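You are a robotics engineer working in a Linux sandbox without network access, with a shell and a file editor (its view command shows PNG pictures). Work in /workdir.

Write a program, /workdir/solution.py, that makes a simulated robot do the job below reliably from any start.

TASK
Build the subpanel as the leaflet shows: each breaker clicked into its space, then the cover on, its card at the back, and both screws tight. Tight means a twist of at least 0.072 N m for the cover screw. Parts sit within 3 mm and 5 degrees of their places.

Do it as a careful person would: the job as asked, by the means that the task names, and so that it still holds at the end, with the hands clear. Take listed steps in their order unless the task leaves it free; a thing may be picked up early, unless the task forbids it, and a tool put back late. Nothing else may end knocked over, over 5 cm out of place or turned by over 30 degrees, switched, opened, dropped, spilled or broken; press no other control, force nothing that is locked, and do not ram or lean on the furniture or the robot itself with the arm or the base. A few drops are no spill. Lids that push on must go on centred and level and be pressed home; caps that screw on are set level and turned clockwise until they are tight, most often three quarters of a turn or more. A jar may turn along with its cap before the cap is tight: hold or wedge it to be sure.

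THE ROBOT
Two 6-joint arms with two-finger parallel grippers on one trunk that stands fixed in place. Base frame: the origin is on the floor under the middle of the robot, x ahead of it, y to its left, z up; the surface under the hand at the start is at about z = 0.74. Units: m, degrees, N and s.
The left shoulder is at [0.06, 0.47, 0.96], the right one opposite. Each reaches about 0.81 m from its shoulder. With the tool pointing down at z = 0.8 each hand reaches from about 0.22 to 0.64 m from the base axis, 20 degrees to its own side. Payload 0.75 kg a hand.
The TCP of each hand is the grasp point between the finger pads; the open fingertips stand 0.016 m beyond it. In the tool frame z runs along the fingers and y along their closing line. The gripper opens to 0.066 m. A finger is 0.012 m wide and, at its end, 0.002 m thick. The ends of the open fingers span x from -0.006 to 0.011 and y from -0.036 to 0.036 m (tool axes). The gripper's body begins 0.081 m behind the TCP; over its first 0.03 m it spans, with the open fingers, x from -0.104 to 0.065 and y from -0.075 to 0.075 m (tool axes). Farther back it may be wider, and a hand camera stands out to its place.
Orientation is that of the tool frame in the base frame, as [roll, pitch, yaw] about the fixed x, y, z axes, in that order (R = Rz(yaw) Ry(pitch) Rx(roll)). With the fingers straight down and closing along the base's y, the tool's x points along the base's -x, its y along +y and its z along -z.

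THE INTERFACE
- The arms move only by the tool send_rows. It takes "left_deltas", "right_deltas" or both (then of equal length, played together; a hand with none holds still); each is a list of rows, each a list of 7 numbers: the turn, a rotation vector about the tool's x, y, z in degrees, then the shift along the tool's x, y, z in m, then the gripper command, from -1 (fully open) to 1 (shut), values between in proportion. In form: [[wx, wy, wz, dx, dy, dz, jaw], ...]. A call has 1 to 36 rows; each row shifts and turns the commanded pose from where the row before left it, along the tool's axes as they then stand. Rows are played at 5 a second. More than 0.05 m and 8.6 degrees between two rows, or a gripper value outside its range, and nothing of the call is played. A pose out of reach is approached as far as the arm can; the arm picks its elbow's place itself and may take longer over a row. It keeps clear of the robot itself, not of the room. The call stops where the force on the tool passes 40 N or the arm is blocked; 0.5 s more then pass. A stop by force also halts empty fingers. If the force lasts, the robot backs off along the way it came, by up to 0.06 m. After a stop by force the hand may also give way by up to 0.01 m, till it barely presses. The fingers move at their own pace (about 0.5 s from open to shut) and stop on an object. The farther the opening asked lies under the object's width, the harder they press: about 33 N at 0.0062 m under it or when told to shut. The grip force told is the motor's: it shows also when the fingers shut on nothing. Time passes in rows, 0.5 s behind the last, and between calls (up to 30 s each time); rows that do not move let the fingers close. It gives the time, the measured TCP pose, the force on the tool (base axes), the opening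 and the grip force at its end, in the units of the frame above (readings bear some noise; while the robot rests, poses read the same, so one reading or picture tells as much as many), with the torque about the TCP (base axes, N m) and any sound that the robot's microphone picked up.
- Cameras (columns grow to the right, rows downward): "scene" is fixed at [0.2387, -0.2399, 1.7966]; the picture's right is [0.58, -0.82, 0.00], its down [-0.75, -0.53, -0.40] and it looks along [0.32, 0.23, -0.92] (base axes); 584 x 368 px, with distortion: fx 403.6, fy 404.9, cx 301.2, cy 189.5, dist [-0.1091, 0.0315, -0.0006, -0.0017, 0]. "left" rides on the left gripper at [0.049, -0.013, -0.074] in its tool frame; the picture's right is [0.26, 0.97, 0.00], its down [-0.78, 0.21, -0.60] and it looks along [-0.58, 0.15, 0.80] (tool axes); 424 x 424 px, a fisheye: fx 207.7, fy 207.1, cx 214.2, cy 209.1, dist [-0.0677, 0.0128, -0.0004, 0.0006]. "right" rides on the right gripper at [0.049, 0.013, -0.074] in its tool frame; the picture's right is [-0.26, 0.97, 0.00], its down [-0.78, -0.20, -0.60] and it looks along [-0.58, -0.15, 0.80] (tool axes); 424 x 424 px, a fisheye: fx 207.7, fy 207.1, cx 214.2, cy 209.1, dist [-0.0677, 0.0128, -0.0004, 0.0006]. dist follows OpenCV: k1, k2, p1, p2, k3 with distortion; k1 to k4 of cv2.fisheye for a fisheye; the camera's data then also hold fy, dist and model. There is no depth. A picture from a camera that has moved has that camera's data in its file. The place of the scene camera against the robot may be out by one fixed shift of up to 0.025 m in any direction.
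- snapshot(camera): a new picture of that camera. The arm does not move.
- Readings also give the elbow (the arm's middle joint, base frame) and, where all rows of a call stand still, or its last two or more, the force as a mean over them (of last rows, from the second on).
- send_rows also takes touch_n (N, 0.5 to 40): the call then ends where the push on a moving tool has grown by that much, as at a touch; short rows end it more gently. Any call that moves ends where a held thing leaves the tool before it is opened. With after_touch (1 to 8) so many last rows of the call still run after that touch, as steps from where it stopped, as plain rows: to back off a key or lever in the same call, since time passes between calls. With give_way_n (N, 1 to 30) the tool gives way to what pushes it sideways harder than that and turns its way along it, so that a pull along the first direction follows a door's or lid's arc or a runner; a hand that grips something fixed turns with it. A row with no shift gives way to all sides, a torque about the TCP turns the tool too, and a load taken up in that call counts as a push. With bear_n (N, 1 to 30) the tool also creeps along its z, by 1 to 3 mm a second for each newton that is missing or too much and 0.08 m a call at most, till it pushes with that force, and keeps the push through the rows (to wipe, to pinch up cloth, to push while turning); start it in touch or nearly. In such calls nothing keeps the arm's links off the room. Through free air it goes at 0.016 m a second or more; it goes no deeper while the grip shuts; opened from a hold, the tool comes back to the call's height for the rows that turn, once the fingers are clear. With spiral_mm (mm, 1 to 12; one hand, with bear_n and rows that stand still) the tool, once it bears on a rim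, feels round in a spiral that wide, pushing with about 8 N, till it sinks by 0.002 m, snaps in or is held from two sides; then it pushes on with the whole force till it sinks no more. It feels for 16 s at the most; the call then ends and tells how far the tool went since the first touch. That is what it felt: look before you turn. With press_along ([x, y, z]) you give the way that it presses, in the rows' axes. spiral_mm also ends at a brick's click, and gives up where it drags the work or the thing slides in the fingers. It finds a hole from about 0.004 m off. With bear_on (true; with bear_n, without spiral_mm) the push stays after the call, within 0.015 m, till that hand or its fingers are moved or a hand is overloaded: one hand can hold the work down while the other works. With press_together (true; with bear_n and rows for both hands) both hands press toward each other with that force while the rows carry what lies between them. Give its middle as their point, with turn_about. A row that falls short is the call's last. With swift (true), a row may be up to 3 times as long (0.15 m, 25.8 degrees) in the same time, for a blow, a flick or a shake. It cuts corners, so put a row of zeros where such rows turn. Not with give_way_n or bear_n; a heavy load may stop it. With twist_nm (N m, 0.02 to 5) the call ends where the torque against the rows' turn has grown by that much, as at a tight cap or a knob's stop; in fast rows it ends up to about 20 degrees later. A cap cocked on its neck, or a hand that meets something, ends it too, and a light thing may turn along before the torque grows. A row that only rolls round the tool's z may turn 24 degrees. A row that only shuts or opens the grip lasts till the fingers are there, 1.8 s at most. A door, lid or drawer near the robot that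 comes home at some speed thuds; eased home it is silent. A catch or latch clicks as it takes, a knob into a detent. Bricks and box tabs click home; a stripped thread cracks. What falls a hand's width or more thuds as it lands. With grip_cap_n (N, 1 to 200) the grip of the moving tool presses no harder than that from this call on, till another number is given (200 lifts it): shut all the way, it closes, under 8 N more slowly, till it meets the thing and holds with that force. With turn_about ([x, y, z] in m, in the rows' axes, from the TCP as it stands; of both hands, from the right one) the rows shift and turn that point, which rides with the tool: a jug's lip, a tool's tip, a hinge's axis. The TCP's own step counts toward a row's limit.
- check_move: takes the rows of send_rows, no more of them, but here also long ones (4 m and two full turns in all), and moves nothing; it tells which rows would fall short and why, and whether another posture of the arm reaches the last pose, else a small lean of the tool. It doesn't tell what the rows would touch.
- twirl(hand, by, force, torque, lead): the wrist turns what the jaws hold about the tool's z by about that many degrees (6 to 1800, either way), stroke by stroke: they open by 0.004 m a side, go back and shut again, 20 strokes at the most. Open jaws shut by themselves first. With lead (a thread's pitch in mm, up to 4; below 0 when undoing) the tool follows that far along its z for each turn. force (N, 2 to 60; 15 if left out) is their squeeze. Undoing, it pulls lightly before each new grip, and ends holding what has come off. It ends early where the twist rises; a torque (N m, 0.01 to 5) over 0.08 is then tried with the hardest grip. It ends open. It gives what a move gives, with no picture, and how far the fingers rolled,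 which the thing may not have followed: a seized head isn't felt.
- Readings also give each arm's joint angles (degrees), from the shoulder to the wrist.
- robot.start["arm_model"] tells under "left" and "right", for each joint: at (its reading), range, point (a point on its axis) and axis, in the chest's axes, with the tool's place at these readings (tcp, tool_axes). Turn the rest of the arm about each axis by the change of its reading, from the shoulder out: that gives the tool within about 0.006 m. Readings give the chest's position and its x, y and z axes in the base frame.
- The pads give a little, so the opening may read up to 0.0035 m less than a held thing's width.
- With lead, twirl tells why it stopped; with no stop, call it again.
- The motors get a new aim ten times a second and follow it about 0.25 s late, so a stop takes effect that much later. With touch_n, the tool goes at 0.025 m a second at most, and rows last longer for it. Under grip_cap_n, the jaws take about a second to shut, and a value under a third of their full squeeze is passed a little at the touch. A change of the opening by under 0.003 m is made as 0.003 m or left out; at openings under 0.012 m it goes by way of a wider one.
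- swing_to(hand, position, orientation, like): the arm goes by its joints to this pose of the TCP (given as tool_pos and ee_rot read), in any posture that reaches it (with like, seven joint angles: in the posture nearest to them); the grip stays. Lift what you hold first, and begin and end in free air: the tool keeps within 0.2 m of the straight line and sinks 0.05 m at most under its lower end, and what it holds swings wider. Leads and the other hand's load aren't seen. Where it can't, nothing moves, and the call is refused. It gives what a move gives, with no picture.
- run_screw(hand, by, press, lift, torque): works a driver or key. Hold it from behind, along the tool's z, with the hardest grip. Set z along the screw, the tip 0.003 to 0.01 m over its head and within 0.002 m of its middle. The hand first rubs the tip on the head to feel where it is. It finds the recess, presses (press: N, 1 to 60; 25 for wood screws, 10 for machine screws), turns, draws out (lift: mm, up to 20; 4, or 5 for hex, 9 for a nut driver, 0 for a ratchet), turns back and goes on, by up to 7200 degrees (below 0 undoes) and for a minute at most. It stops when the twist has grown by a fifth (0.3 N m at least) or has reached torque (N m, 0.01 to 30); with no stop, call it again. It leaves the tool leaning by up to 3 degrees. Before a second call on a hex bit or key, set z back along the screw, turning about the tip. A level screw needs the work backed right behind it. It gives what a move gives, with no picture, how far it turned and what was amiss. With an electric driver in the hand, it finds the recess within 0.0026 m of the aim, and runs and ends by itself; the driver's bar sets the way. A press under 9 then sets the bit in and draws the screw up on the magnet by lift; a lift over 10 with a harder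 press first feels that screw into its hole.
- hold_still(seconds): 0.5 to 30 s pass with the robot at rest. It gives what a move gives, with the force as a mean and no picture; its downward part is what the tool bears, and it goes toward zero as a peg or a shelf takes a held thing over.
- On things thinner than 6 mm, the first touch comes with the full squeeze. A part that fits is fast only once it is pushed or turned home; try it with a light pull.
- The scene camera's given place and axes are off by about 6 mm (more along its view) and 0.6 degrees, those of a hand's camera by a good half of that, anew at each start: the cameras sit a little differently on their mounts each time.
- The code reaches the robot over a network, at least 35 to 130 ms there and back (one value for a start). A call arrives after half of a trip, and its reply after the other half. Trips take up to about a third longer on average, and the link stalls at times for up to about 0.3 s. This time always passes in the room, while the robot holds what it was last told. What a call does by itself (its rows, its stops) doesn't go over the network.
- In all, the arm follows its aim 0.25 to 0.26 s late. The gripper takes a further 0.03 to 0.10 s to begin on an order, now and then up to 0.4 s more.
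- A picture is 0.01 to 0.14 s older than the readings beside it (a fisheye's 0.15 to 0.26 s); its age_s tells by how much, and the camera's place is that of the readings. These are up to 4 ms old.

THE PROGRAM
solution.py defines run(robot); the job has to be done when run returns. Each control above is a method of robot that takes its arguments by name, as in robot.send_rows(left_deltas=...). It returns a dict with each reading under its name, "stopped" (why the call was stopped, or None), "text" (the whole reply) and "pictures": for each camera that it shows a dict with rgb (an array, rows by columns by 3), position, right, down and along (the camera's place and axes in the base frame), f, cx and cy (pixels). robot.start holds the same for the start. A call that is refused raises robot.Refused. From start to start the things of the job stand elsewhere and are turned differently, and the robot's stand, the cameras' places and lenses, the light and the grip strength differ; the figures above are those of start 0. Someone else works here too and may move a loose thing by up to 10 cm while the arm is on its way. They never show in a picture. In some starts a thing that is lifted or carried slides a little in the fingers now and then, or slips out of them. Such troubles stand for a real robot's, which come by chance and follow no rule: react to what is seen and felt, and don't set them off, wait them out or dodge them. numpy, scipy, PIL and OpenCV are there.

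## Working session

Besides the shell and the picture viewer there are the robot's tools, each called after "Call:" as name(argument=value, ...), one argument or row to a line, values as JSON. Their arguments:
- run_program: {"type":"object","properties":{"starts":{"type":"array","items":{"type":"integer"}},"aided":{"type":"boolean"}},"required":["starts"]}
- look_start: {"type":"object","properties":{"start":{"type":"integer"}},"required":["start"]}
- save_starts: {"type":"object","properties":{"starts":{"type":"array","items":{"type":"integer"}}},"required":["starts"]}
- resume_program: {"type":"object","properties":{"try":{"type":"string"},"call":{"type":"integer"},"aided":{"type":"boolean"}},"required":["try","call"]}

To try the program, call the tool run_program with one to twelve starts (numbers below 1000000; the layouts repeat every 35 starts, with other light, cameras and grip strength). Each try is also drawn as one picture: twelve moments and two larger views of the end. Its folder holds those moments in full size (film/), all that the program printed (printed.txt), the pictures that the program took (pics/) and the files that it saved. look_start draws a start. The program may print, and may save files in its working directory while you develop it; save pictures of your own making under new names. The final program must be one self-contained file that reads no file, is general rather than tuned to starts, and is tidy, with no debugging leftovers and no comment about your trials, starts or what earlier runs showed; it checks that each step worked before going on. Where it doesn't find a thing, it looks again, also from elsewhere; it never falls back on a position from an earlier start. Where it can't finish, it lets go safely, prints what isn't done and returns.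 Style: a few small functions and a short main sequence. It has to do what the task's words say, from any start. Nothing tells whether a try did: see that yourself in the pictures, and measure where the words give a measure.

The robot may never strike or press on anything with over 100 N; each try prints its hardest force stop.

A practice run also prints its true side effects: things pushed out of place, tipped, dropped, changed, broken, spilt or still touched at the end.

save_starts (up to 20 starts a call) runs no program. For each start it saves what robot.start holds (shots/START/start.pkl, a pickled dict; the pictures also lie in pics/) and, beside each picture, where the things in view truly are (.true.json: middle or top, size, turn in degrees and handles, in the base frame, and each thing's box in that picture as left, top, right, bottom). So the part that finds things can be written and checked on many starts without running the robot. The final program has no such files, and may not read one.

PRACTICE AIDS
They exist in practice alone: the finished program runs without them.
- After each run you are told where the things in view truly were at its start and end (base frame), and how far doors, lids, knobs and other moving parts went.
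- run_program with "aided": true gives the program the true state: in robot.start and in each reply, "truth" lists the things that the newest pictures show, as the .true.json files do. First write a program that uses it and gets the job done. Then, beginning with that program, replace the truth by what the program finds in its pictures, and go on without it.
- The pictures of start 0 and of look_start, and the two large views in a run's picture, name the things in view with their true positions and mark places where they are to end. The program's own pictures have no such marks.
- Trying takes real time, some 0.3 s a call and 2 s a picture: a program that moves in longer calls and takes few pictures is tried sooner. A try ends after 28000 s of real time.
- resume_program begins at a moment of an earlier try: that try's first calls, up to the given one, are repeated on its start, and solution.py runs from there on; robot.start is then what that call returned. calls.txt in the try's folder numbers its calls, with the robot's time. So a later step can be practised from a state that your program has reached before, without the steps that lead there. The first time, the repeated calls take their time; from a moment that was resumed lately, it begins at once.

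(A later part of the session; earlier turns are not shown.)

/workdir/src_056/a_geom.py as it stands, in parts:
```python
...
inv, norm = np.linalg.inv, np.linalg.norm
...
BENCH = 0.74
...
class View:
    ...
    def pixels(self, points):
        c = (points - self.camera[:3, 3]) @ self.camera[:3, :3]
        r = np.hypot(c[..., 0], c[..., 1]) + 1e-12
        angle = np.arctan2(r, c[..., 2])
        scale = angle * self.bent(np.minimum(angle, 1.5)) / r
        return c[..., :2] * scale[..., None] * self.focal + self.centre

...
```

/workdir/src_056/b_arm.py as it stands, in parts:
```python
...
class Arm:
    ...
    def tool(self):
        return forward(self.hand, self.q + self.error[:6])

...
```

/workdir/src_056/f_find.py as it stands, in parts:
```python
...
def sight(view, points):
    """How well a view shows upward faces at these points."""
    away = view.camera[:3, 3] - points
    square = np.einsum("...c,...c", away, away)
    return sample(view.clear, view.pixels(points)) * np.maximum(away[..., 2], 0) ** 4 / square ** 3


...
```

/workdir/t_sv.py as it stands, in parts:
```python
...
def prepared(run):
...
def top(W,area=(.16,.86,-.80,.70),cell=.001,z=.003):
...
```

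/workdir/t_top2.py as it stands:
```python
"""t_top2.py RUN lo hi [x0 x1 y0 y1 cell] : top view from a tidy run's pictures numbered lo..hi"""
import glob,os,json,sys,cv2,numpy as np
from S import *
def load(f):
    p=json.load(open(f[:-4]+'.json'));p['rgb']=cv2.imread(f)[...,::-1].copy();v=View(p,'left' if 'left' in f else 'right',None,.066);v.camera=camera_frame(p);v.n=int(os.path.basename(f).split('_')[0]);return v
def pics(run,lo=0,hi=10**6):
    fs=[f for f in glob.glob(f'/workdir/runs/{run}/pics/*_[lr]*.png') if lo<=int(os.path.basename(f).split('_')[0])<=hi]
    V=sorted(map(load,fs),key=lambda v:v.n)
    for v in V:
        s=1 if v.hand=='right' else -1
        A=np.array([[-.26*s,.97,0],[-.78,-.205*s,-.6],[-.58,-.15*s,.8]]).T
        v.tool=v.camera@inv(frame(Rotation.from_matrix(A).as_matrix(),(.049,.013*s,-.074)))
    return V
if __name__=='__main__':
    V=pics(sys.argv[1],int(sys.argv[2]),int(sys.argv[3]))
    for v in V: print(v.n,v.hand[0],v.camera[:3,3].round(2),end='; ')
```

```bash
cd /workdir; cat src/m_driver.py; cat src/g_plan.py
```

```text
# ---------------------------------------------------------------- the screwdriver

POINT = -0.102 * Z
PADS = shift(0.005, 0, 0.004)
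DRIVING_Y = -0.185
STROKE = 170
BEARING = 7
TIGHT = 0.22
AIMS = np.array([(0, 0), (0, 0), (0, 0), (0, 1.5), (0, -1.5), (0, 0), (1.5, 0), (-1.5, 0), (0, 0), (0, 0)]) / 1000


def push_box(shop):
    """Pushes the closed box along by its left wall, till the right hand reaches both screws with the driver."""
    arm = shop.left
    for _ in range(4):
        box = shop.one("box")
        way = shift(0, DRIVING_Y - box.pose[1, 3], 0)
        if way[1, 3] > -0.025:
            return
        grip = min(pinches((0, 138.5, 35), rot(X, -50) @ -Z, X, 0, 66), key=lambda grip: strain(arm, box.pose @ grip.frame))
        clear_away(shop, [zone([box, box.at(box.pose @ way @ way), hand_at(backed(box.pose @ grip.frame, 0.035), OPEN)])])
        arm.grip(OPEN)
        travel(shop, arm, backed(box.pose @ grip.frame, 0.035))
        arm.line(box.pose @ way @ grip.frame, 0.006, free=False)
        log("pushed", gap(box.pose @ way @ grip.frame, arm.tool) * [1000, 1000, 1000, 1, 1, 1], arm.force)
        box.pose = box.pose @ shift(0, apply(inv(box.pose @ grip.frame), arm.tool[:3, 3]) @ grip.frame[1, :3], 0)
        arm.line(backed(arm.tool, 0.04), free=False)
        for view in look_round(shop, apply(box.pose, (0, 0, 0.07)), 0.22, 1, first=shop.right):
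            confirm(shop, view, box, SEEN_BEFORE * 2, AROUND)
    raise Setback("the box cannot be pushed along")


def driver_grip(shop, driver, others, margin=0.003):
    """A grip on the handle in which the right hand leans toward the driver's point, or None."""
    grips = [grip for tilt in (45, 35, 25) for toward in [rot(Y, -tilt) @ -X] for grip in sorted(
        pinches(63 * Z + 9 * toward, toward, Y, 32, 14), key=lambda grip: strain(shop.right, driver.pose @ grip.frame))]
    return next((grip for grip in grips if reaches(shop.right, driver.pose @ grip.frame, 1000 * margin)
                 and can_grip(shop.right, driver, grip, others, margin)), None)


def fetch_driver(shop):
    for _ in range(4):
        driver = shop.one("driver")
        grip = driver_grip(shop, driver, shop.others(driver))
        if grip:
            return driver, grip
        if not (move(shop, driver, [X], driver_grip, home={"left": (0.5, 0), "right": (0.45, -0.5)})
                or make_room(shop, driver) or fish_out(shop, driver) or shove(shop, driver)):
            break
    raise Setback("the screwdriver cannot be taken")


def swivelled(grip, degrees):
    """The grip once the thing has turned about the fingers' closing line."""
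    return grip._replace(frame=grip.frame @ PADS @ frame(rot(Y, -degrees)) @ inv(PADS))


def point_at(place, R, grip):
    """The tool frame, turned by R, that has the held driver's point at a place."""
    return frame(R, place - R @ apply(inv(grip.frame), POINT))


def straighten(shop, driver, grip):
    """Swivels the held driver against the box's end wall till its point is on the hand's axis; gives the new grip."""
    arm, box, (x, _, z) = shop.right, shop.one("box"), apply(inv(grip.frame), POINT)
    R, wall = box.pose[:3, :3] @ rot(Z, -90 * np.sign(x)) @ DOWN, apply(box.pose, (0, -0.141, 0.045))
    grips = [swivelled(grip, angle) for angle in np.linspace(0, -heading((z, x)), int(abs(x) / 0.005) + 2)]
    travel(shop, arm, point_at(wall - 0.025 * box.pose[:3, 1], R, grip), [(driver, grip)])
    check_hold(arm, driver, grip)
    arm.carried, arm.swivelled = [(driver, grips[-1])], True
    path = between(arm.tool, point_at(wall, R, grip), 0.005) + [point_at(wall, R, grip) for grip in grips]
    arm.follow([arm.joints_for(M) for M in path], free=False)
    arm.line(shift(*-0.04 * box.pose[:3, 1]) @ arm.tool, free=False)
    return grips[-1]


def black_point(view, guess):
    """Where, level with a guess, the driver's black point shows against the bench."""
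    places = guess + grid(-0.025, 0.025, -0.025, 0.025, 0.0004, 0).reshape(-1, 3)
    side, light = unit(np.cross(Z, guess - view.camera[:3, 3])), view.tones[..., 0].copy()

    def shade(across, heights):
        offsets = [(a * side + z * Z) / 1000 for a, z in itertools.product(across, heights)]
        return sample(light, view.pixels(places[:, None] + offsets)).mean(1)
    contrast = np.min([shade([0], (-5, -7)), shade([5], (0, 4)), shade([-5], (0, 4))], axis=0) - shade((-1, 0, 1), (1, 3, 5))
    near = norm(places - places[contrast.argmax()], axis=1) < 0.005
    return np.average(places[near], axis=0, weights=np.maximum(contrast[near] - 0.7 * contrast.max(), 1e-9))


def watch_point(shop, driver, grip, spot):
    """The circle that the left camera sees the driver's point run as the wrist rolls: its radius and its height."""
    arm, length = shop.right, apply(inv(grip.frame), POINT)[2]
    shown = [pointing("right", spot + length * Z, roll=roll) for roll in (135, 45, -45, -135)]
    around = shop.others(driver) + [hand_at(M, arm.opening) for M in shown]
    M = next((M for M in vantages(shop.left, spot + 0.02 * Z, 0.15, around)
              if hand_at(M, OPEN).middle[1] > spot[1] + 0.06), None)
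    if M is None:
        return None
    travel(shop, shop.left, M)
    shop.left.parked = True
    travel(shop, arm, shown[0], [(driver, grip)])
    turns, offsets = [], []
    for M in shown:
        arm.line(M, 0.027)
        arm.rest()
        check_hold(arm, driver, grip)
        axis, view = apply(arm.tool, length * Z), shop.left.look()
        turns += list(np.c_[arm.tool[:2, :2], np.eye(2)])
        offsets += list((black_point(view, axis) - axis)[:2])
        note(shop, view, driver.at(arm.tool @ inv(grip.frame)), "side")
    park(shop, arm)
    park(shop, shop.left)
    circle, sight_line = np.linalg.lstsq(turns, offsets, rcond=None)[0], axis - view.camera[:3, 3]
    longer = circle[2:] @ sight_line[:2] * sight_line[2] / (sight_line[:2] @ sight_line[:2])
    log("circle", circle * 1000, (turns @ circle - offsets) * 1000, "length", length * 1000, longer * 1000, sight_line, arm.opening)
    return np.r_[circle[:2], length + longer] if abs(turns @ circle - offsets).max() < 0.002 else None


def find_point(shop, driver, grip):
    """The grip on the driver, with its point measured and near the hand's axis."""
    for x, y in ((0.16, 0.03), (0.17, -0.01), (0.15, 0.06)) * 2:
        if abs(apply(inv(grip.frame), POINT)[0]) > 0.012:
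            grip = straighten(shop, driver, grip)
        before, point = apply(inv(grip.frame), POINT), watch_point(
            shop, driver, grip, apply(shop.one("box").pose, (x, y, 0.035)))
        if point is not None:
            R = Rotation.align_vectors([PADS[:3, 3] - point], [Z])[0].as_matrix()
            grip = grip._replace(frame=shift(*POINT) @ inv(frame(R, point)))
            if abs(point[0]) < 0.012 and abs(point - before)[2] < 0.006:
                return grip
    raise Setback("the screwdriver's point is not seen")


class Driving:
    """The held driver upright over a screw. Only the shoulder raises and lowers it, so that its point keeps its way."""

    def __init__(self, shop, driver, grip, side):
        self.arm, self.driver, self.grip, self.slack = shop.right, driver, grip, np.zeros(6)
        self.strokes, self.on_head = 0, True
        self.point, self.head = inv(grip.frame) @ shift(*POINT), shop.one("box").pose @ hole(side)
        self.yaw = min(range(0, 360, 3), key=lambda yaw: abs(self.arm.joints_for(self.over(0.02, yaw=yaw))[5] + STROKE / 2))
        travel(shop, self.arm, self.over(0.03, yaw=self.yaw), [(driver, grip)])
        driver.pose = self.arm.tool @ inv(grip.frame)
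        confirm(shop, self.arm.look(), shop.one("box"))
        self.head = shop.one("box").pose @ hole(side) @ shift(0, 0, 0.003)

    def over(self, height, offset=(0, 0), yaw=0):
        return self.head @ frame(rot(Z, yaw), (*offset, height)) @ inv(self.point)

    @property
    def height(self):
        return (self.arm.tool @ self.point)[2, 3] - self.head[2, 3]

    def bear(self, angle, place=None):
        """Bears down while it turns the driver clockwise with its point kept at a place."""
        arm, J = self.arm, self.arm.jacobian(self.point)
        path = np.linspace(arm.q, arm.q + ROLL * angle, int(abs(angle) / 8) + 2)[1:]
        path[:, 1] -= COMPLIANCE[1] * BEARING * np.degrees(J[2, 1])
        for q in path if angle else ():
            M = forward(arm.hand, q * (1 - LIFT) + arm.q * LIFT + arm.error[:6]) @ self.point
            q[[0, 4]] += np.linalg.solve(J[:2, [0, 4]], place - M[:2, 3])
        arm.follow(path, self.slack, free=False)
        check_hold(arm, self.driver, self.grip)

    def touch(self):
        """Lowers the point till it stays put, and takes that for the height of the head."""
        heights = [1, 1, 1, self.height]
        while len(heights) < 20 and -0.012 < heights[-1] < heights[-4] - 0.001:
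            if heights[-1] > max(0.005, heights[-2] - 0.001):
                self.slack = self.slack + 0.12 * LIFT
            self.bear(0)
            heights.append(self.height)
        log("  set", (np.array(heights[3:]) * 1000).round(1), (((self.arm.tool @ self.point)[:2, 3] - self.head[:2, 3]) * 1000).round(1), self.arm.force)
        self.head = lifted(self.head, max(self.height, 0) if self.strokes else self.height)

    def stroke(self, offset):
        """Sets the point on the head, turns it and draws it out; tells whether the screw got tight."""
        arm, twists, T = self.arm, [0, 0], []
        self.slack = arm.aim(self.over(0, offset, self.yaw), (0.028, 0.018, 0.008 if self.strokes else 0.012),
                             self.point, UPRIGHT)
        self.touch()
        start, place = arm.q[5], (self.over(0, offset) @ self.point)[:2, 3]
        while len(twists) < 30 and arm.q[5] - start < STROKE + 40 * (twists[-1] > 0.08) and min(twists[-2:]) < TIGHT:
            self.bear(25 if twists[-1] < 0.08 else 5, place)
            twists.append(arm.twist)
            T.append(f"{arm.q[5] - start:.0f}:{arm.twist:.2f}/{self.height * 1000:.1f}")
        for _ in range(5):
            if arm.twist > 0.09:
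                self.bear(-2.5, place)
        log("  turn", *T, "unwound", round(arm.q[5] - start), round(arm.twist, 2), arm.opening, arm.force, (((arm.tool @ self.point)[:2, 3] - place) * 1000).round(1))
        self.strokes, self.on_head = self.strokes + 1, self.height > -0.002
        arm.dip(0.02 - self.height, point=self.point)
        return min(twists[-2:]) > TIGHT


def lay_down(shop, arm, driver, grip, place):
    """Sets the swivelled driver's point on the bench and lowers the hand till the grip is as it was at first."""
    M, side, now = place.pose @ grip.frame, np.sign(apply(inv(grip.frame), POINT)[0]), arm.carried[0][1]
    spot = apply(place.pose, POINT) * [1, 1, 0] + BENCH * Z
    path = [point_at(spot, M[:3, :3], swivelled(now, side * angle)) for angle in range(-6, 90, 2)]
    path = [F for F in path if F[2, 3] > M[2, 3] + 0.001]
    travel(shop, arm, lifted(path[0], 0.02), arm.carried)
    arm.follow([arm.joints_for(F) for F in between(arm.tool, path[0], 0.005) + path], free=False)
    log("laid", gap(path[-1], arm.tool) * [1000, 1000, 1000, 1, 1, 1], arm.force)
    let_go(arm, grip)
    driver.pose = place.pose
    confirm(shop, arm.look(), driver, 2 * SEEN_BEFORE, AROUND)


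def tighten(shop, driver, grip, side):
    """Tightens one screw, measuring the driver's point anew whenever it has slid off the head; gives the grip."""
    work = None
    for offset in AIMS:
        if not (work and work.on_head and work.strokes < 3):
            grip = find_point(shop, driver, grip)
            work = Driving(shop, driver, grip, side)
        if work.stroke(offset):
            shop.screws[side] = "tight"
            return grip
    shop.screws[side] = "loose"
    shop.kit.append(Thing("screw", SCREW, np.eye(4)))
    raise Setback("a screw does not get tight")


def tighten_screws(shop):
    driver, grip = fetch_driver(shop)
    take(shop, shop.right, driver, grip)
    for side in reversed(shop.screws):
        if shop.screws[side] != "tight":
            grip = tighten(shop, driver, grip, side)


def put_driver_down(shop):
    if shop.right.holding:
        put_back(shop, shop.right, *shop.right.holding)


def screw_cover(shop):
    push_box(shop)
    for side in shop.screws:
        if shop.screws[side] == "loose":
            start_screw(shop, side)
            checkpoint(shop, f"in{side}")
    for side in reversed(shop.screws):
        if shop.screws[side] == "started":
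            run_down(shop, side, STARTED, DOWN_AT)
            shop.screws[side] = "down"
    checkpoint(shop, "down")
    tighten_screws(shop)


# ---------------------------------------------------------------- grips, places and ways

LIMITS = np.array([[-120, -80, 12, -135, 12, -168], [120, 69, 160, 135, 122, 168]])
REACH = 0.596
CLEAR_HEIGHT = BENCH + 0.12
TIP = shift(0.003, 0, 0.0165)
TAB = np.array([-49.6, 0, 14.5])
HEAD = 0.0202 * Z
SPOTS = grid(0.26, 0.62, -0.58, 0.49, 0.02).reshape(-1, 3)

Grip = collections.namedtuple("Grip", "frame width opening")


def pinches(tip, toward, closing, width, spare):
    """The two grips, in a thing's frame (mm), whose fingers point one way and close along another."""
    R = np.array([np.cross(closing, toward), closing, toward]).T
    return [Grip(frame(R @ rot(Z, flip), np.divide(tip, 1000)) @ inv(TIP), width / 1000, min(OPEN, (width + spare) / 1000))
            for flip in (0, 180)]


def leaning(tip, closing, tilts, width, spare, onward=0.0):
    """Grips from above that lean about their closing line; the fingers' lowest corner is level with `tip`."""
    grips = []
    for tilt in [s * tilt for tilt in tilts for s in ((1, -1) if tilt else (1,))]:
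        toward = rot(closing, tilt) @ -Z
        grips += pinches(tip + onward * toward * [1, 1, 0] + 6 * norm(toward[:2]) * Z, toward, closing, width, spare)
    return grips


def nose_grips(breaker, tilts):
    """Grips on the ends of a breaker's nose that keep the fingers off its shoulders."""
    half = 1000 * breaker.solid.half[1]
    depth = min(20, half + 5)
    return [grip for tilt in tilts for grip in leaning(
        (60.3 + depth * max(0, np.tan(np.radians(tilt - 70)))) * Z, X, [tilt], 43, 15, depth - half)]


def end_grips(breaker):
    """Grips across a lying breaker's foot and shoulder."""
    side, half = np.sign(breaker.pose[2, 1]), 1000 * breaker.solid.half[1]
    return [grip for tilt in (30, 20, 45, 55) for end in (1, -1) for grip in pinches(
        (end * (24.5 + 6 * np.cos(np.radians(tilt))), side * (half - 17), 29.3),
        rot(Z, -end * side * tilt) @ (-side * Y), Z, 58.5, 8)]


@functools.lru_cache(None)
def tight_grips(solid):
    """Shallow grips from all sides on the driver's handle or on a breaker's nose, ends and sides."""
    if solid is SCREW:
        return []
    if solid is DRIVER:
        return [grip for z, width in ((60, 32), (40, 30), (82, 32), (10, 25)) for roll in (0, 20, -20, 35, -35)
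                for tilt in (0, 25, -25) for toward in [rot(Z, roll) @ rot(Y, tilt) @ -X]
                for grip in pinches(z * Z + 4 * toward, toward, rot(Z, roll) @ Y, width, 10)]
    half, breaker = 1000 * solid.half[1], Thing("breaker", solid, np.eye(4))
    spots = ([(X, 43, (0, y, z)) for y in (6 - half, 0, half - 6) for z in (64, 68)]
             + [(Z, 58.5, (x, y, 29.3)) for x in (-33, -29, 29, 33) for y in (6 - half, 0, half - 6)]
             + [(Y, 2 * half, (x, 0, z)) for x in (-28, 0, 28) for z in (8, 30, 50, 64) if z < 58 or x == 0])
    grips = [grip for closing, width, spot in spots for angle in range(0, 360, 15)
             for toward in [rot(closing, angle) @ np.roll(closing, 1)]
             for grip in pinches(spot + 4 * toward, toward, closing, width, 11)]
    return sorted((grip for grip in grips if hand_at(grip.frame, grip.width + 0.003).room([breaker]) > 0),
                  key=lambda grip: norm(grip.frame[:3, 3] - solid.middle))


def grips_for(thing):
    """The ways to hold a thing, the best first."""
    if thing.name == "driver":
        return [grip for roll in (0, 20, -20) for tilt in (0, 20, -20, 40, -40) for toward in [rot(Z, roll) @ rot(Y, tilt) @ -X]
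                for grip in pinches(60 * Z + (6 - abs(roll) / 10) * toward, toward, rot(Z, roll) @ Y, 32, 13)]
    if thing.name == "cover":
        return (leaning(TAB, X, (25, 10, 40, 55), 10.6, 20) + leaning(TAB, Y, (25, 10, 40, 55), 42, 18))
    if thing.name == "screw" and upright(thing):
        return [grip for yaw in range(0, 360, 20) for grip in screw_grips(43, yaw)]
    if thing.name == "screw":
        tilts = (90, 70, 110) if on_cover(thing) else (43, 65, 90, 112, 120, 125, 130, 135, 33, 38)
        up = thing.pose[2, :3]
        grips = [grip._replace(frame=shift(*HEAD) @ frame(rot(up, skew)) @ shift(*-HEAD) @ grip.frame)
                 for skew in (0, 12, -12, 25, -25, 45, -45, 65, -65) for tilt in tilts for grip in screw_grips(tilt)]
        on_shank = [grip._replace(frame=shift(*-0.014 * unit(Z - up[2] * up)) @ grip.frame) for grip in grips]
        return grips + end_to_end(thing) + on_shank
    sides = [grip for x in (0, 22, -22) for tilt in range(-135, 136, 15) for toward in [rot(Y, tilt) @ -Z]
             for grip in pinches((x, 0, 38) + 5 * toward, toward, Y, 2000 * thing.solid.half[1], 16)]
    standing, lying = nose_grips(thing, (0, 20, 35, 50)) + sides, nose_grips(thing, (55, 65, 75, 90)) + end_grips(thing)
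    return [grip for grip in (lying + standing if abs(thing.pose[2, 1]) > 0.7 else standing + lying)
            if grip.frame[:3, 2] @ thing.pose[2, :3] < -0.45]


def screw_grips(tilt, yaw=0):
    """Grips on a screw's head with the fingers' corners; at tilt 0 they would point along the screw."""
    toward, closing = rot(Z, yaw) @ rot(Y, -tilt) @ -Z, rot(Z, yaw) @ Y
    return pinches(1000 * HEAD + 3.2 * toward + 3.2 * np.sign(90 - tilt) * np.cross(closing, toward), toward, closing, 7.9, 14)


def end_to_end(screw):
    """Grips on both ends of a lying screw, for one that lies along something."""
    down = -screw.pose[2, :3]
    closing = unit(Z - down[2] * down)
    return [grip for aside in (0, 3, -3, 5, -5) for tilt in (0, 20, -20, 44, -44, 49, -49) for grip in pinches(
        11 * Z + (2.7 - 6 * abs(np.sin(np.radians(tilt)))) * down + aside * np.cross(closing, down),
        rot(closing, tilt) @ down, closing, 22, 10)]


def reaches(arm, M, spare=0):
    """Whether the arm reaches a tool frame with so many mm and degrees to spare."""
    if not 0.25 < stretch(arm.hand, M) < REACH - spare / 1000 or M[0, 3] - WRIST * M[0, 2] < 0.14:
        return False
    q = arm.joints_for(M)
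    return (q > LIMITS[0] + spare).all() and (q < LIMITS[1] - spare).all()


def backed(M, distance):
    return M @ shift(0, 0, -distance)


def raised(hand, M, height):
    """A tool frame lifted, and drawn toward the shoulder if the arm is too short for that."""
    wrist = M[:3, 3] - WRIST * M[:3, 2] + height * Z - SHOULDER[hand]
    pull = min(0, np.sqrt(REACH ** 2 - wrist[2] ** 2) / norm(wrist[:2]) - 1)
    return shift(*(pull * wrist[:2]), height) @ M


def can_grip(arm, thing, grip, others, margin=0.003):
    """Whether the open hand reaches this grip and has room on its way to it."""
    M = thing.pose @ grip.frame
    if not (reaches(arm, M) and reaches(arm, backed(M, 0.035), -3)) or hand_at(M, grip.opening).lowest < BENCH - 0.001:
        return False
    if any(norm(gap(M, F) * POSE_WEIGHT) < 10 for F in arm.blocked):
        return False
    M = lifted(M, 0.004 * (thing.name == "screw"))
    ways = [M, backed(M, 0.035), raised(arm.hand, M, 0.04), raised(arm.hand, backed(M, 0.035), 0.04)]
    return all(hand_at(F, grip.opening).room(others, margin) >= margin for F in ways)


def overhead(arm, M, load, things):
    """A tool frame moved up, and back from the leaflet, till the hand and its load clear everything."""
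    for _ in range(20):
        parts = [hand_at(M, OPEN)] + [thing.at(M @ inv(grip.frame)) for thing, grip in load]
        short = CLEAR_HEIGHT - min(part.lowest for part in parts)
        near = [thing.name for thing in things if short < 0.001 and thing.room(parts, 0.02) < 0.02]
        if short < 0.001 and not near:
            break
        inward = 0.015 * unit((SHOULDER[arm.hand] - M[:3, 3]) * [1, 1, 0])
        M = shift(*inward) @ M if "leaflet" in near else raised(arm.hand, M, max(short, 0.01 * bool(near)))
    return M


def route(arm, M, load, things):
    """Joint angles from where the arm is, up, across and down to a tool frame."""
    def joints(F):
        return np.clip(arm.joints_for(F), LIMITS[0] - 3, LIMITS[1] + 3)
    A, B = overhead(arm, arm.tool, load, things), overhead(arm, M, load, things)
    count = int(abs((joints(B) - joints(A)) / [5, 5, 5, 7, 7, 8]).max()) + 2
    across = [overhead(arm, forward(arm.hand, q + arm.error[:6]), load, things)
              for q in np.linspace(joints(A), joints(B), count)[1:]]
    return [joints(F) for F in between(arm.tool, A, 0.02) + across + between(B, M, 0.015)]


def vantages(arm, point, distance, things):
    """Tool frames clear of everything from which the hand's camera sees a point well, the best first."""
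    for farther, lean, slant, roll in itertools.product(
            (0, 0.03, 0.06, 0.1), (5, 20, 35, 50), (0, -20, 20), (0, -70, 70, -140, 140)):
        M = pointing(arm.hand, point, lean, slant, roll)
        camera = M @ arm.mount
        sight_line = unit(camera[:3, 2] - 0.5 * camera[:3, 1])
        M[:3, 3] += point - (distance + farther) * sight_line - camera[:3, 3]
        hand = hand_at(M, OPEN)
        if reaches(arm, M, 3) and hand.lowest > BENCH + 0.02 and hand.room(things) > 0.015:
            yield M


def free_spots(others, home):
    """Spots on the bench, the roomy ones near `home` first."""
    room = np.min([other.solid.distance(apply(inv(other.pose), SPOTS + 0.005 * Z)) for other in others], axis=0)
    order = np.argsort(0.2 * norm(SPOTS[:, :2] - home, axis=1) - np.minimum(room, 0.08))
    return SPOTS[order][room[order] > 0.03]


def strain(arm, M):
    """How far the arm is from an easy posture, and its camera from looking down."""
    return abs(arm.joints_for(M)[3:] - [0, 65, 0]) @ [1, 0.7, 0.15] + 40 * (M @ arm.mount)[2, 2]


def find_place(arm, thing, grip, up, others, spots, good, keep_out):
    """A place on the bench where this arm can set the thing down, and that `good` accepts."""
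    turned = [resting(thing, np.zeros(3), yaw, up) for yaw in range(0, 360, 15)]
    tools = np.array([option.pose @ grip.frame for option in turned])
    if hand_at(tools[0], grip.opening).lowest < BENCH - 0.001:
        return None
    wrists = tools[:, :3, 3] - WRIST * tools[:, :3, 2] - SHOULDER[arm.hand]
    for spot in spots * [1, 1, 0]:
        places = [turned[k].at(shift(*spot) @ turned[k].pose)
                  for k in np.flatnonzero(norm(wrists + spot, axis=1) < REACH - 0.015)]
        places = [place for place in places if reaches(arm, place.pose @ grip.frame, 12)]
        for place in sorted(places, key=lambda option: strain(arm, option.pose @ grip.frame)):
            if place.room(others + keep_out, 0.02) >= 0.02 and can_grip(arm, place, grip, others, 0.01) and good(place):
                return place
    return None


def in_the_way(things, thing, goal, margin):
    """Those things that the thing would come too close to as it slides to a goal."""
    steps = [thing.at(pose) for pose in between(thing.pose, goal, 0.02, 5)]
    return [other for other in things if other.room(steps) < min(margin, other.room([thing]) - 0.002)]


def zone(things):
    """The convex space that these things take up."""
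    corners = np.vstack([apply(thing.pose, thing.solid.corners) for thing in things])
    return Thing("zone", Solid([("zone", 1000 * corners[ConvexHull(corners).vertices])], 12), np.eye(4))
```

```bash
cd /workdir; export OMP_NUM_THREADS=1; cat > t_a.py <<'E'
from t_sv import *
V,idx,e=prepared('056_start193')
W=[v for v in V if v.n<130]
print([(v.n,v.hand[0]) for v in W])
ims=[top(W[:24],area=(.5,.9,-.65,-.1),cell=.001)]
i=idx[0]; ims.append(top(V[i:i+24],area=(.5,.9,-.65,-.1),cell=.001))
cv2.imwrite('v/a.png',np.hstack(ims))
E
rm -f v/a.png; timeout 100 python3 t_a.py; ls runs/056_start186 runs/056_start186/film
```

```text
[(0, 'l'), (0, 'r'), (11, 'r'), (14, 'r'), (18, 'r'), (22, 'r'), (26, 'r'), (30, 'r'), (34, 'r'), (38, 'r'), (42, 'r'), (46, 'r'), (49, 'r'), (53, 'r'), (61, 'l'), (65, 'l'), (68, 'l'), (72, 'l'), (76, 'l'), (80, 'l'), (84, 'l'), (88, 'l'), (91, 'l'), (95, 'l'), (98, 'l'), (102, 'l'), (109, 'r'), (113, 'r'), (116, 'r'), (120, 'r'), (123, 'r'), (127, 'r')]
runs/056_start186:
calls.txt
film
film.png
pics
printed.txt
solution.py

runs/056_start186/film:
00_0s.png
01_99s.png
02_294s.png
03_686s.png
04_1045s.png
05_1589s.png
06_2178s.png
07_2825s.png
08_3476s.png
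09_4277s.png
10_5254s.png
11_6411s.png
```

View /workdir/v/a.png

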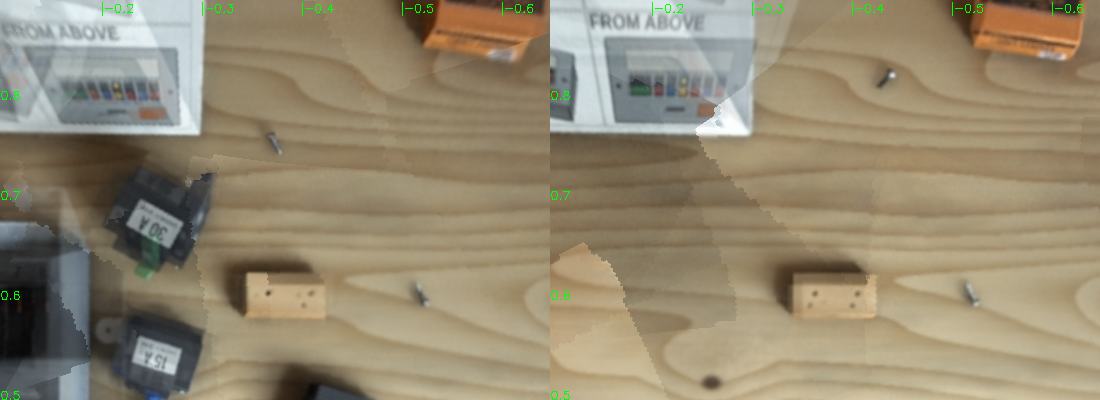

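```bash
cd /workdir; export OMP_NUM_THREADS=1; cat > t_a.py <<'E'
from t_sv import *
V,idx,e=prepared('056_start193')
P=np.array([.785,-.40,BENCH]);ims=[]
for v in V:
    if 55<v.n<680 and sight(v,P[None])[0]>0.8:
        im=top([v],area=(.72,.86,-.48,-.32),cell=.001);cv2.putText(im,f'{v.n}{v.hand[0]}',(60,130),0,.5,(0,0,255));ims.append(im)
        print(v.n,v.tool[:3,3].round(3))
ims=ims[:32]
while len(ims)%8: ims.append(ims[0]*0)
cv2.imwrite('v/a.png',np.vstack([np.hstack(ims[i:i+8]) for i in range(0,len(ims),8)]))
E
rm -f v/a.png; timeout 100 python3 t_a.py; grep -n -i "stop" runs/056_start186/calls.txt | cut -c1-200 | head -40; sed -n 850,860p runs/056_start186/calls.txt | cut -c1-250
```

```text
109 [ 0.749 -0.384  0.8  ]
113 [ 0.736 -0.376  0.792]
116 [ 0.745 -0.404  0.796]
130 [ 0.703 -0.337  0.82 ]
143 [ 0.626 -0.366  0.811]
154 [ 0.622 -0.409  0.811]
161 [ 0.619 -0.391  0.812]
275 [ 0.603 -0.265  0.852]
653 [ 0.703 -0.549  0.917]
659 [ 0.565 -0.352  0.921]
672 [ 0.706 -0.403  0.92 ]
850 1627.3 s send_rows
851 1630.1 s send_rows
852 1633.6 s send_rows
853 1637.2 s send_rows
854 1640.8 s send_rows
855 1644.3 s send_rows
856 1647.9 s send_rows
857 1651.5 s send_rows
858 1655.0 s send_rows
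859 1658.6 s send_rows
860 1662.1 s send_rows
```

View /workdir/v/a.png

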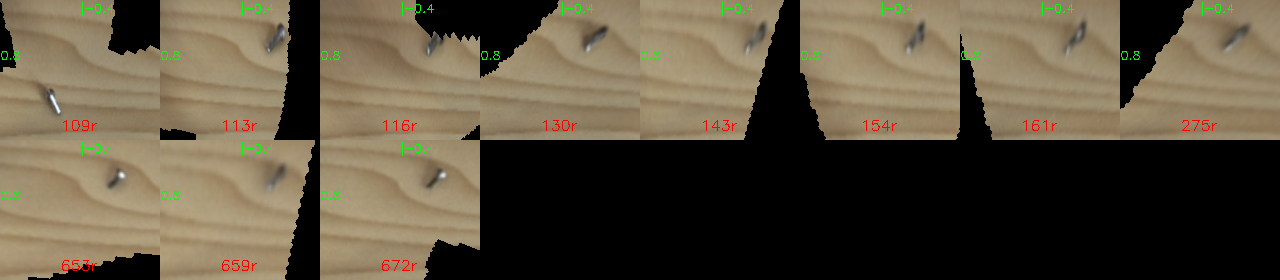

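```bash
cd /workdir; export OMP_NUM_THREADS=1; cat > t_a.py <<'E'
from t_sv import *
V,idx,e=prepared('056_start186')
ims=[]
for i in idx:
    im=top(V[i:i+24],area=(.19,.47,-.38,.02),cell=.001,z=.076);cv2.putText(im,f'{V[i].n}',(60,270),0,.6,(0,0,255),2);ims.append(im)
ims=ims[:12]
cv2.imwrite('v/a.png',np.vstack([np.hstack(ims[i:i+4]) for i in range(0,len(ims),4)]))
E
cat > t_b.py <<'E'
from t_sv import *
V,idx,e=prepared('056_start176')
i=idx[0];print([V[i].n for i in idx])
ims=[top(V[i:i+24],area=(.22,.44,-.33,.0),cell=.0005,z=.079) for i in (idx[1],idx[-1])]
cv2.imwrite('v/b.png',np.hstack(ims))
E
rm -f v/a.png v/b.png; (timeout 100 python3 t_a.py & timeout 100 python3 t_b.py; wait)
```

```text
[164, 873, 1240, 1407, 1556, 1717, 1875, 2050, 2201, 2366, 2531, 2683, 2865, 3024]
```

View /workdir/v/a.png

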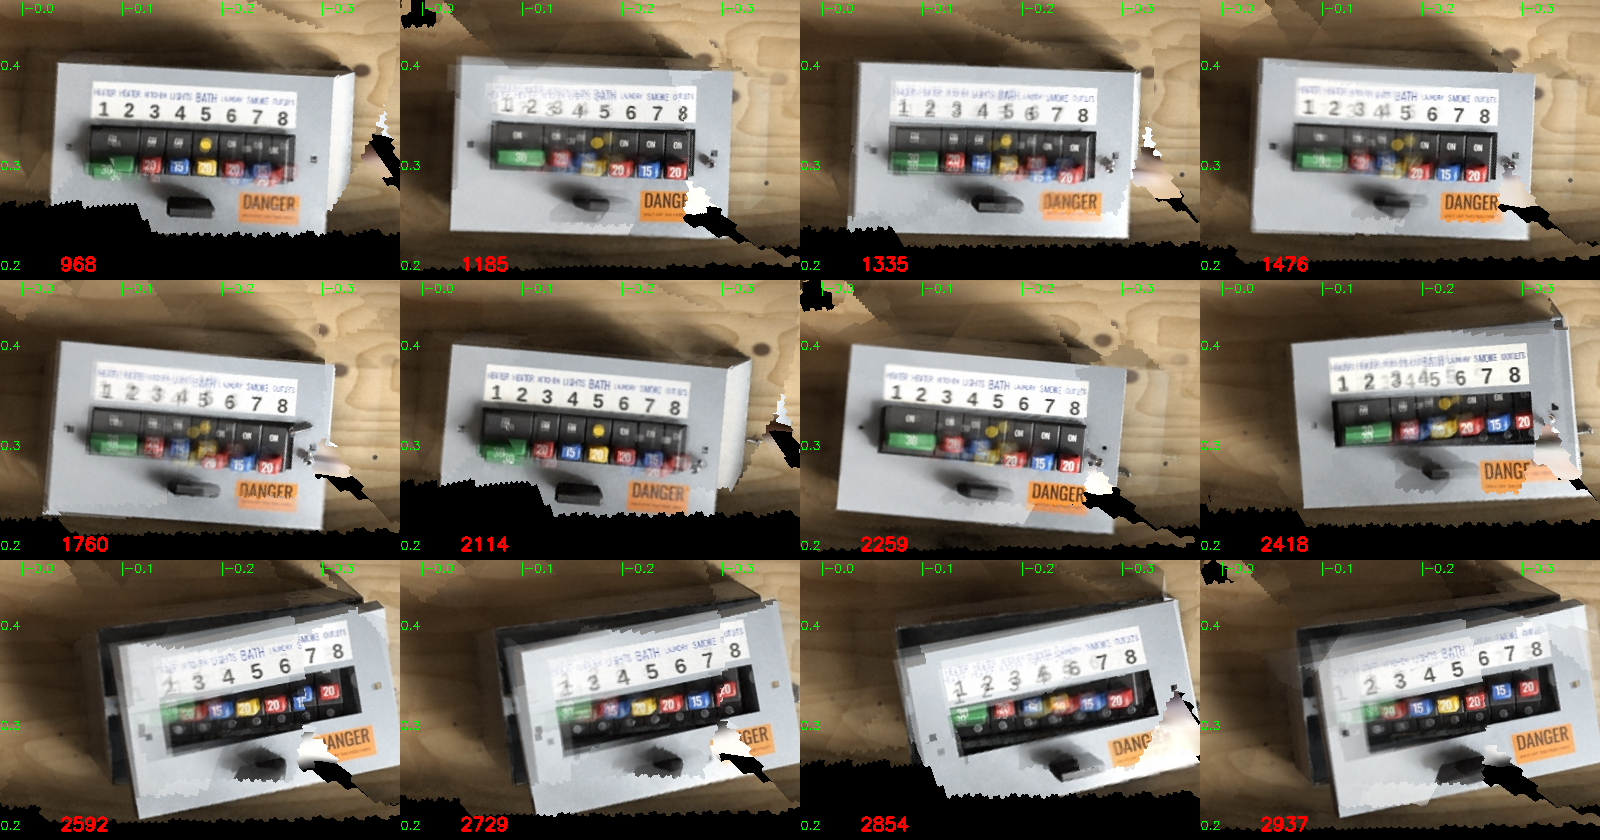

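View /workdir/v/b.png

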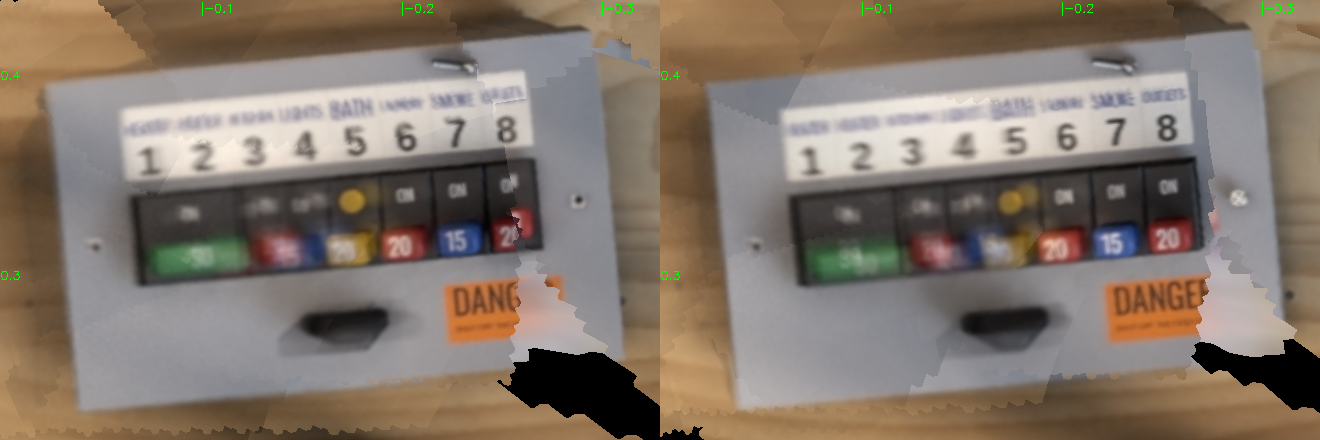

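```bash
cd /workdir; export OMP_NUM_THREADS=1; cat > t_a.py <<'E'
from t_sv import *
V,idx,e=prepared('056_start186')
P=np.array([.305,-.292,BENCH+.078]);ims=[]
sv=set(j for i in idx for j in range(i,i+24))
for j,v in enumerate(V):
    if 820<v.n<2600 and j not in sv and norm(v.camera[:3,3]-P)<.19:
        u=v.pixels(P[None])[0]
        if not (30<u[0]<394 and 30<u[1]<394): continue
        im=cv2.warpAffine(v.rgb[...,::-1].astype(np.uint8),np.float32([[1.4,0,80-1.4*u[0]],[0,1.4,75-1.4*u[1]]]),(160,150))
        cv2.putText(im,f'{v.n}{v.hand[0]} {1000*(v.tool[2,3]-BENCH-.076):.0f}',(2,12),0,.45,(0,0,255));ims.append(im)
print(len(ims))
while len(ims)%10: ims.append(ims[0]*0)
rows=[np.hstack(ims[i:i+10]) for i in range(0,len(ims),10)]
cv2.imwrite('v/a.png',np.vstack(rows[:7]));cv2.imwrite('v/b.png',np.vstack(rows[7:14]))
E
rm -f v/a.png v/b.png; timeout 100 python3 t_a.py
```

```text
79
```

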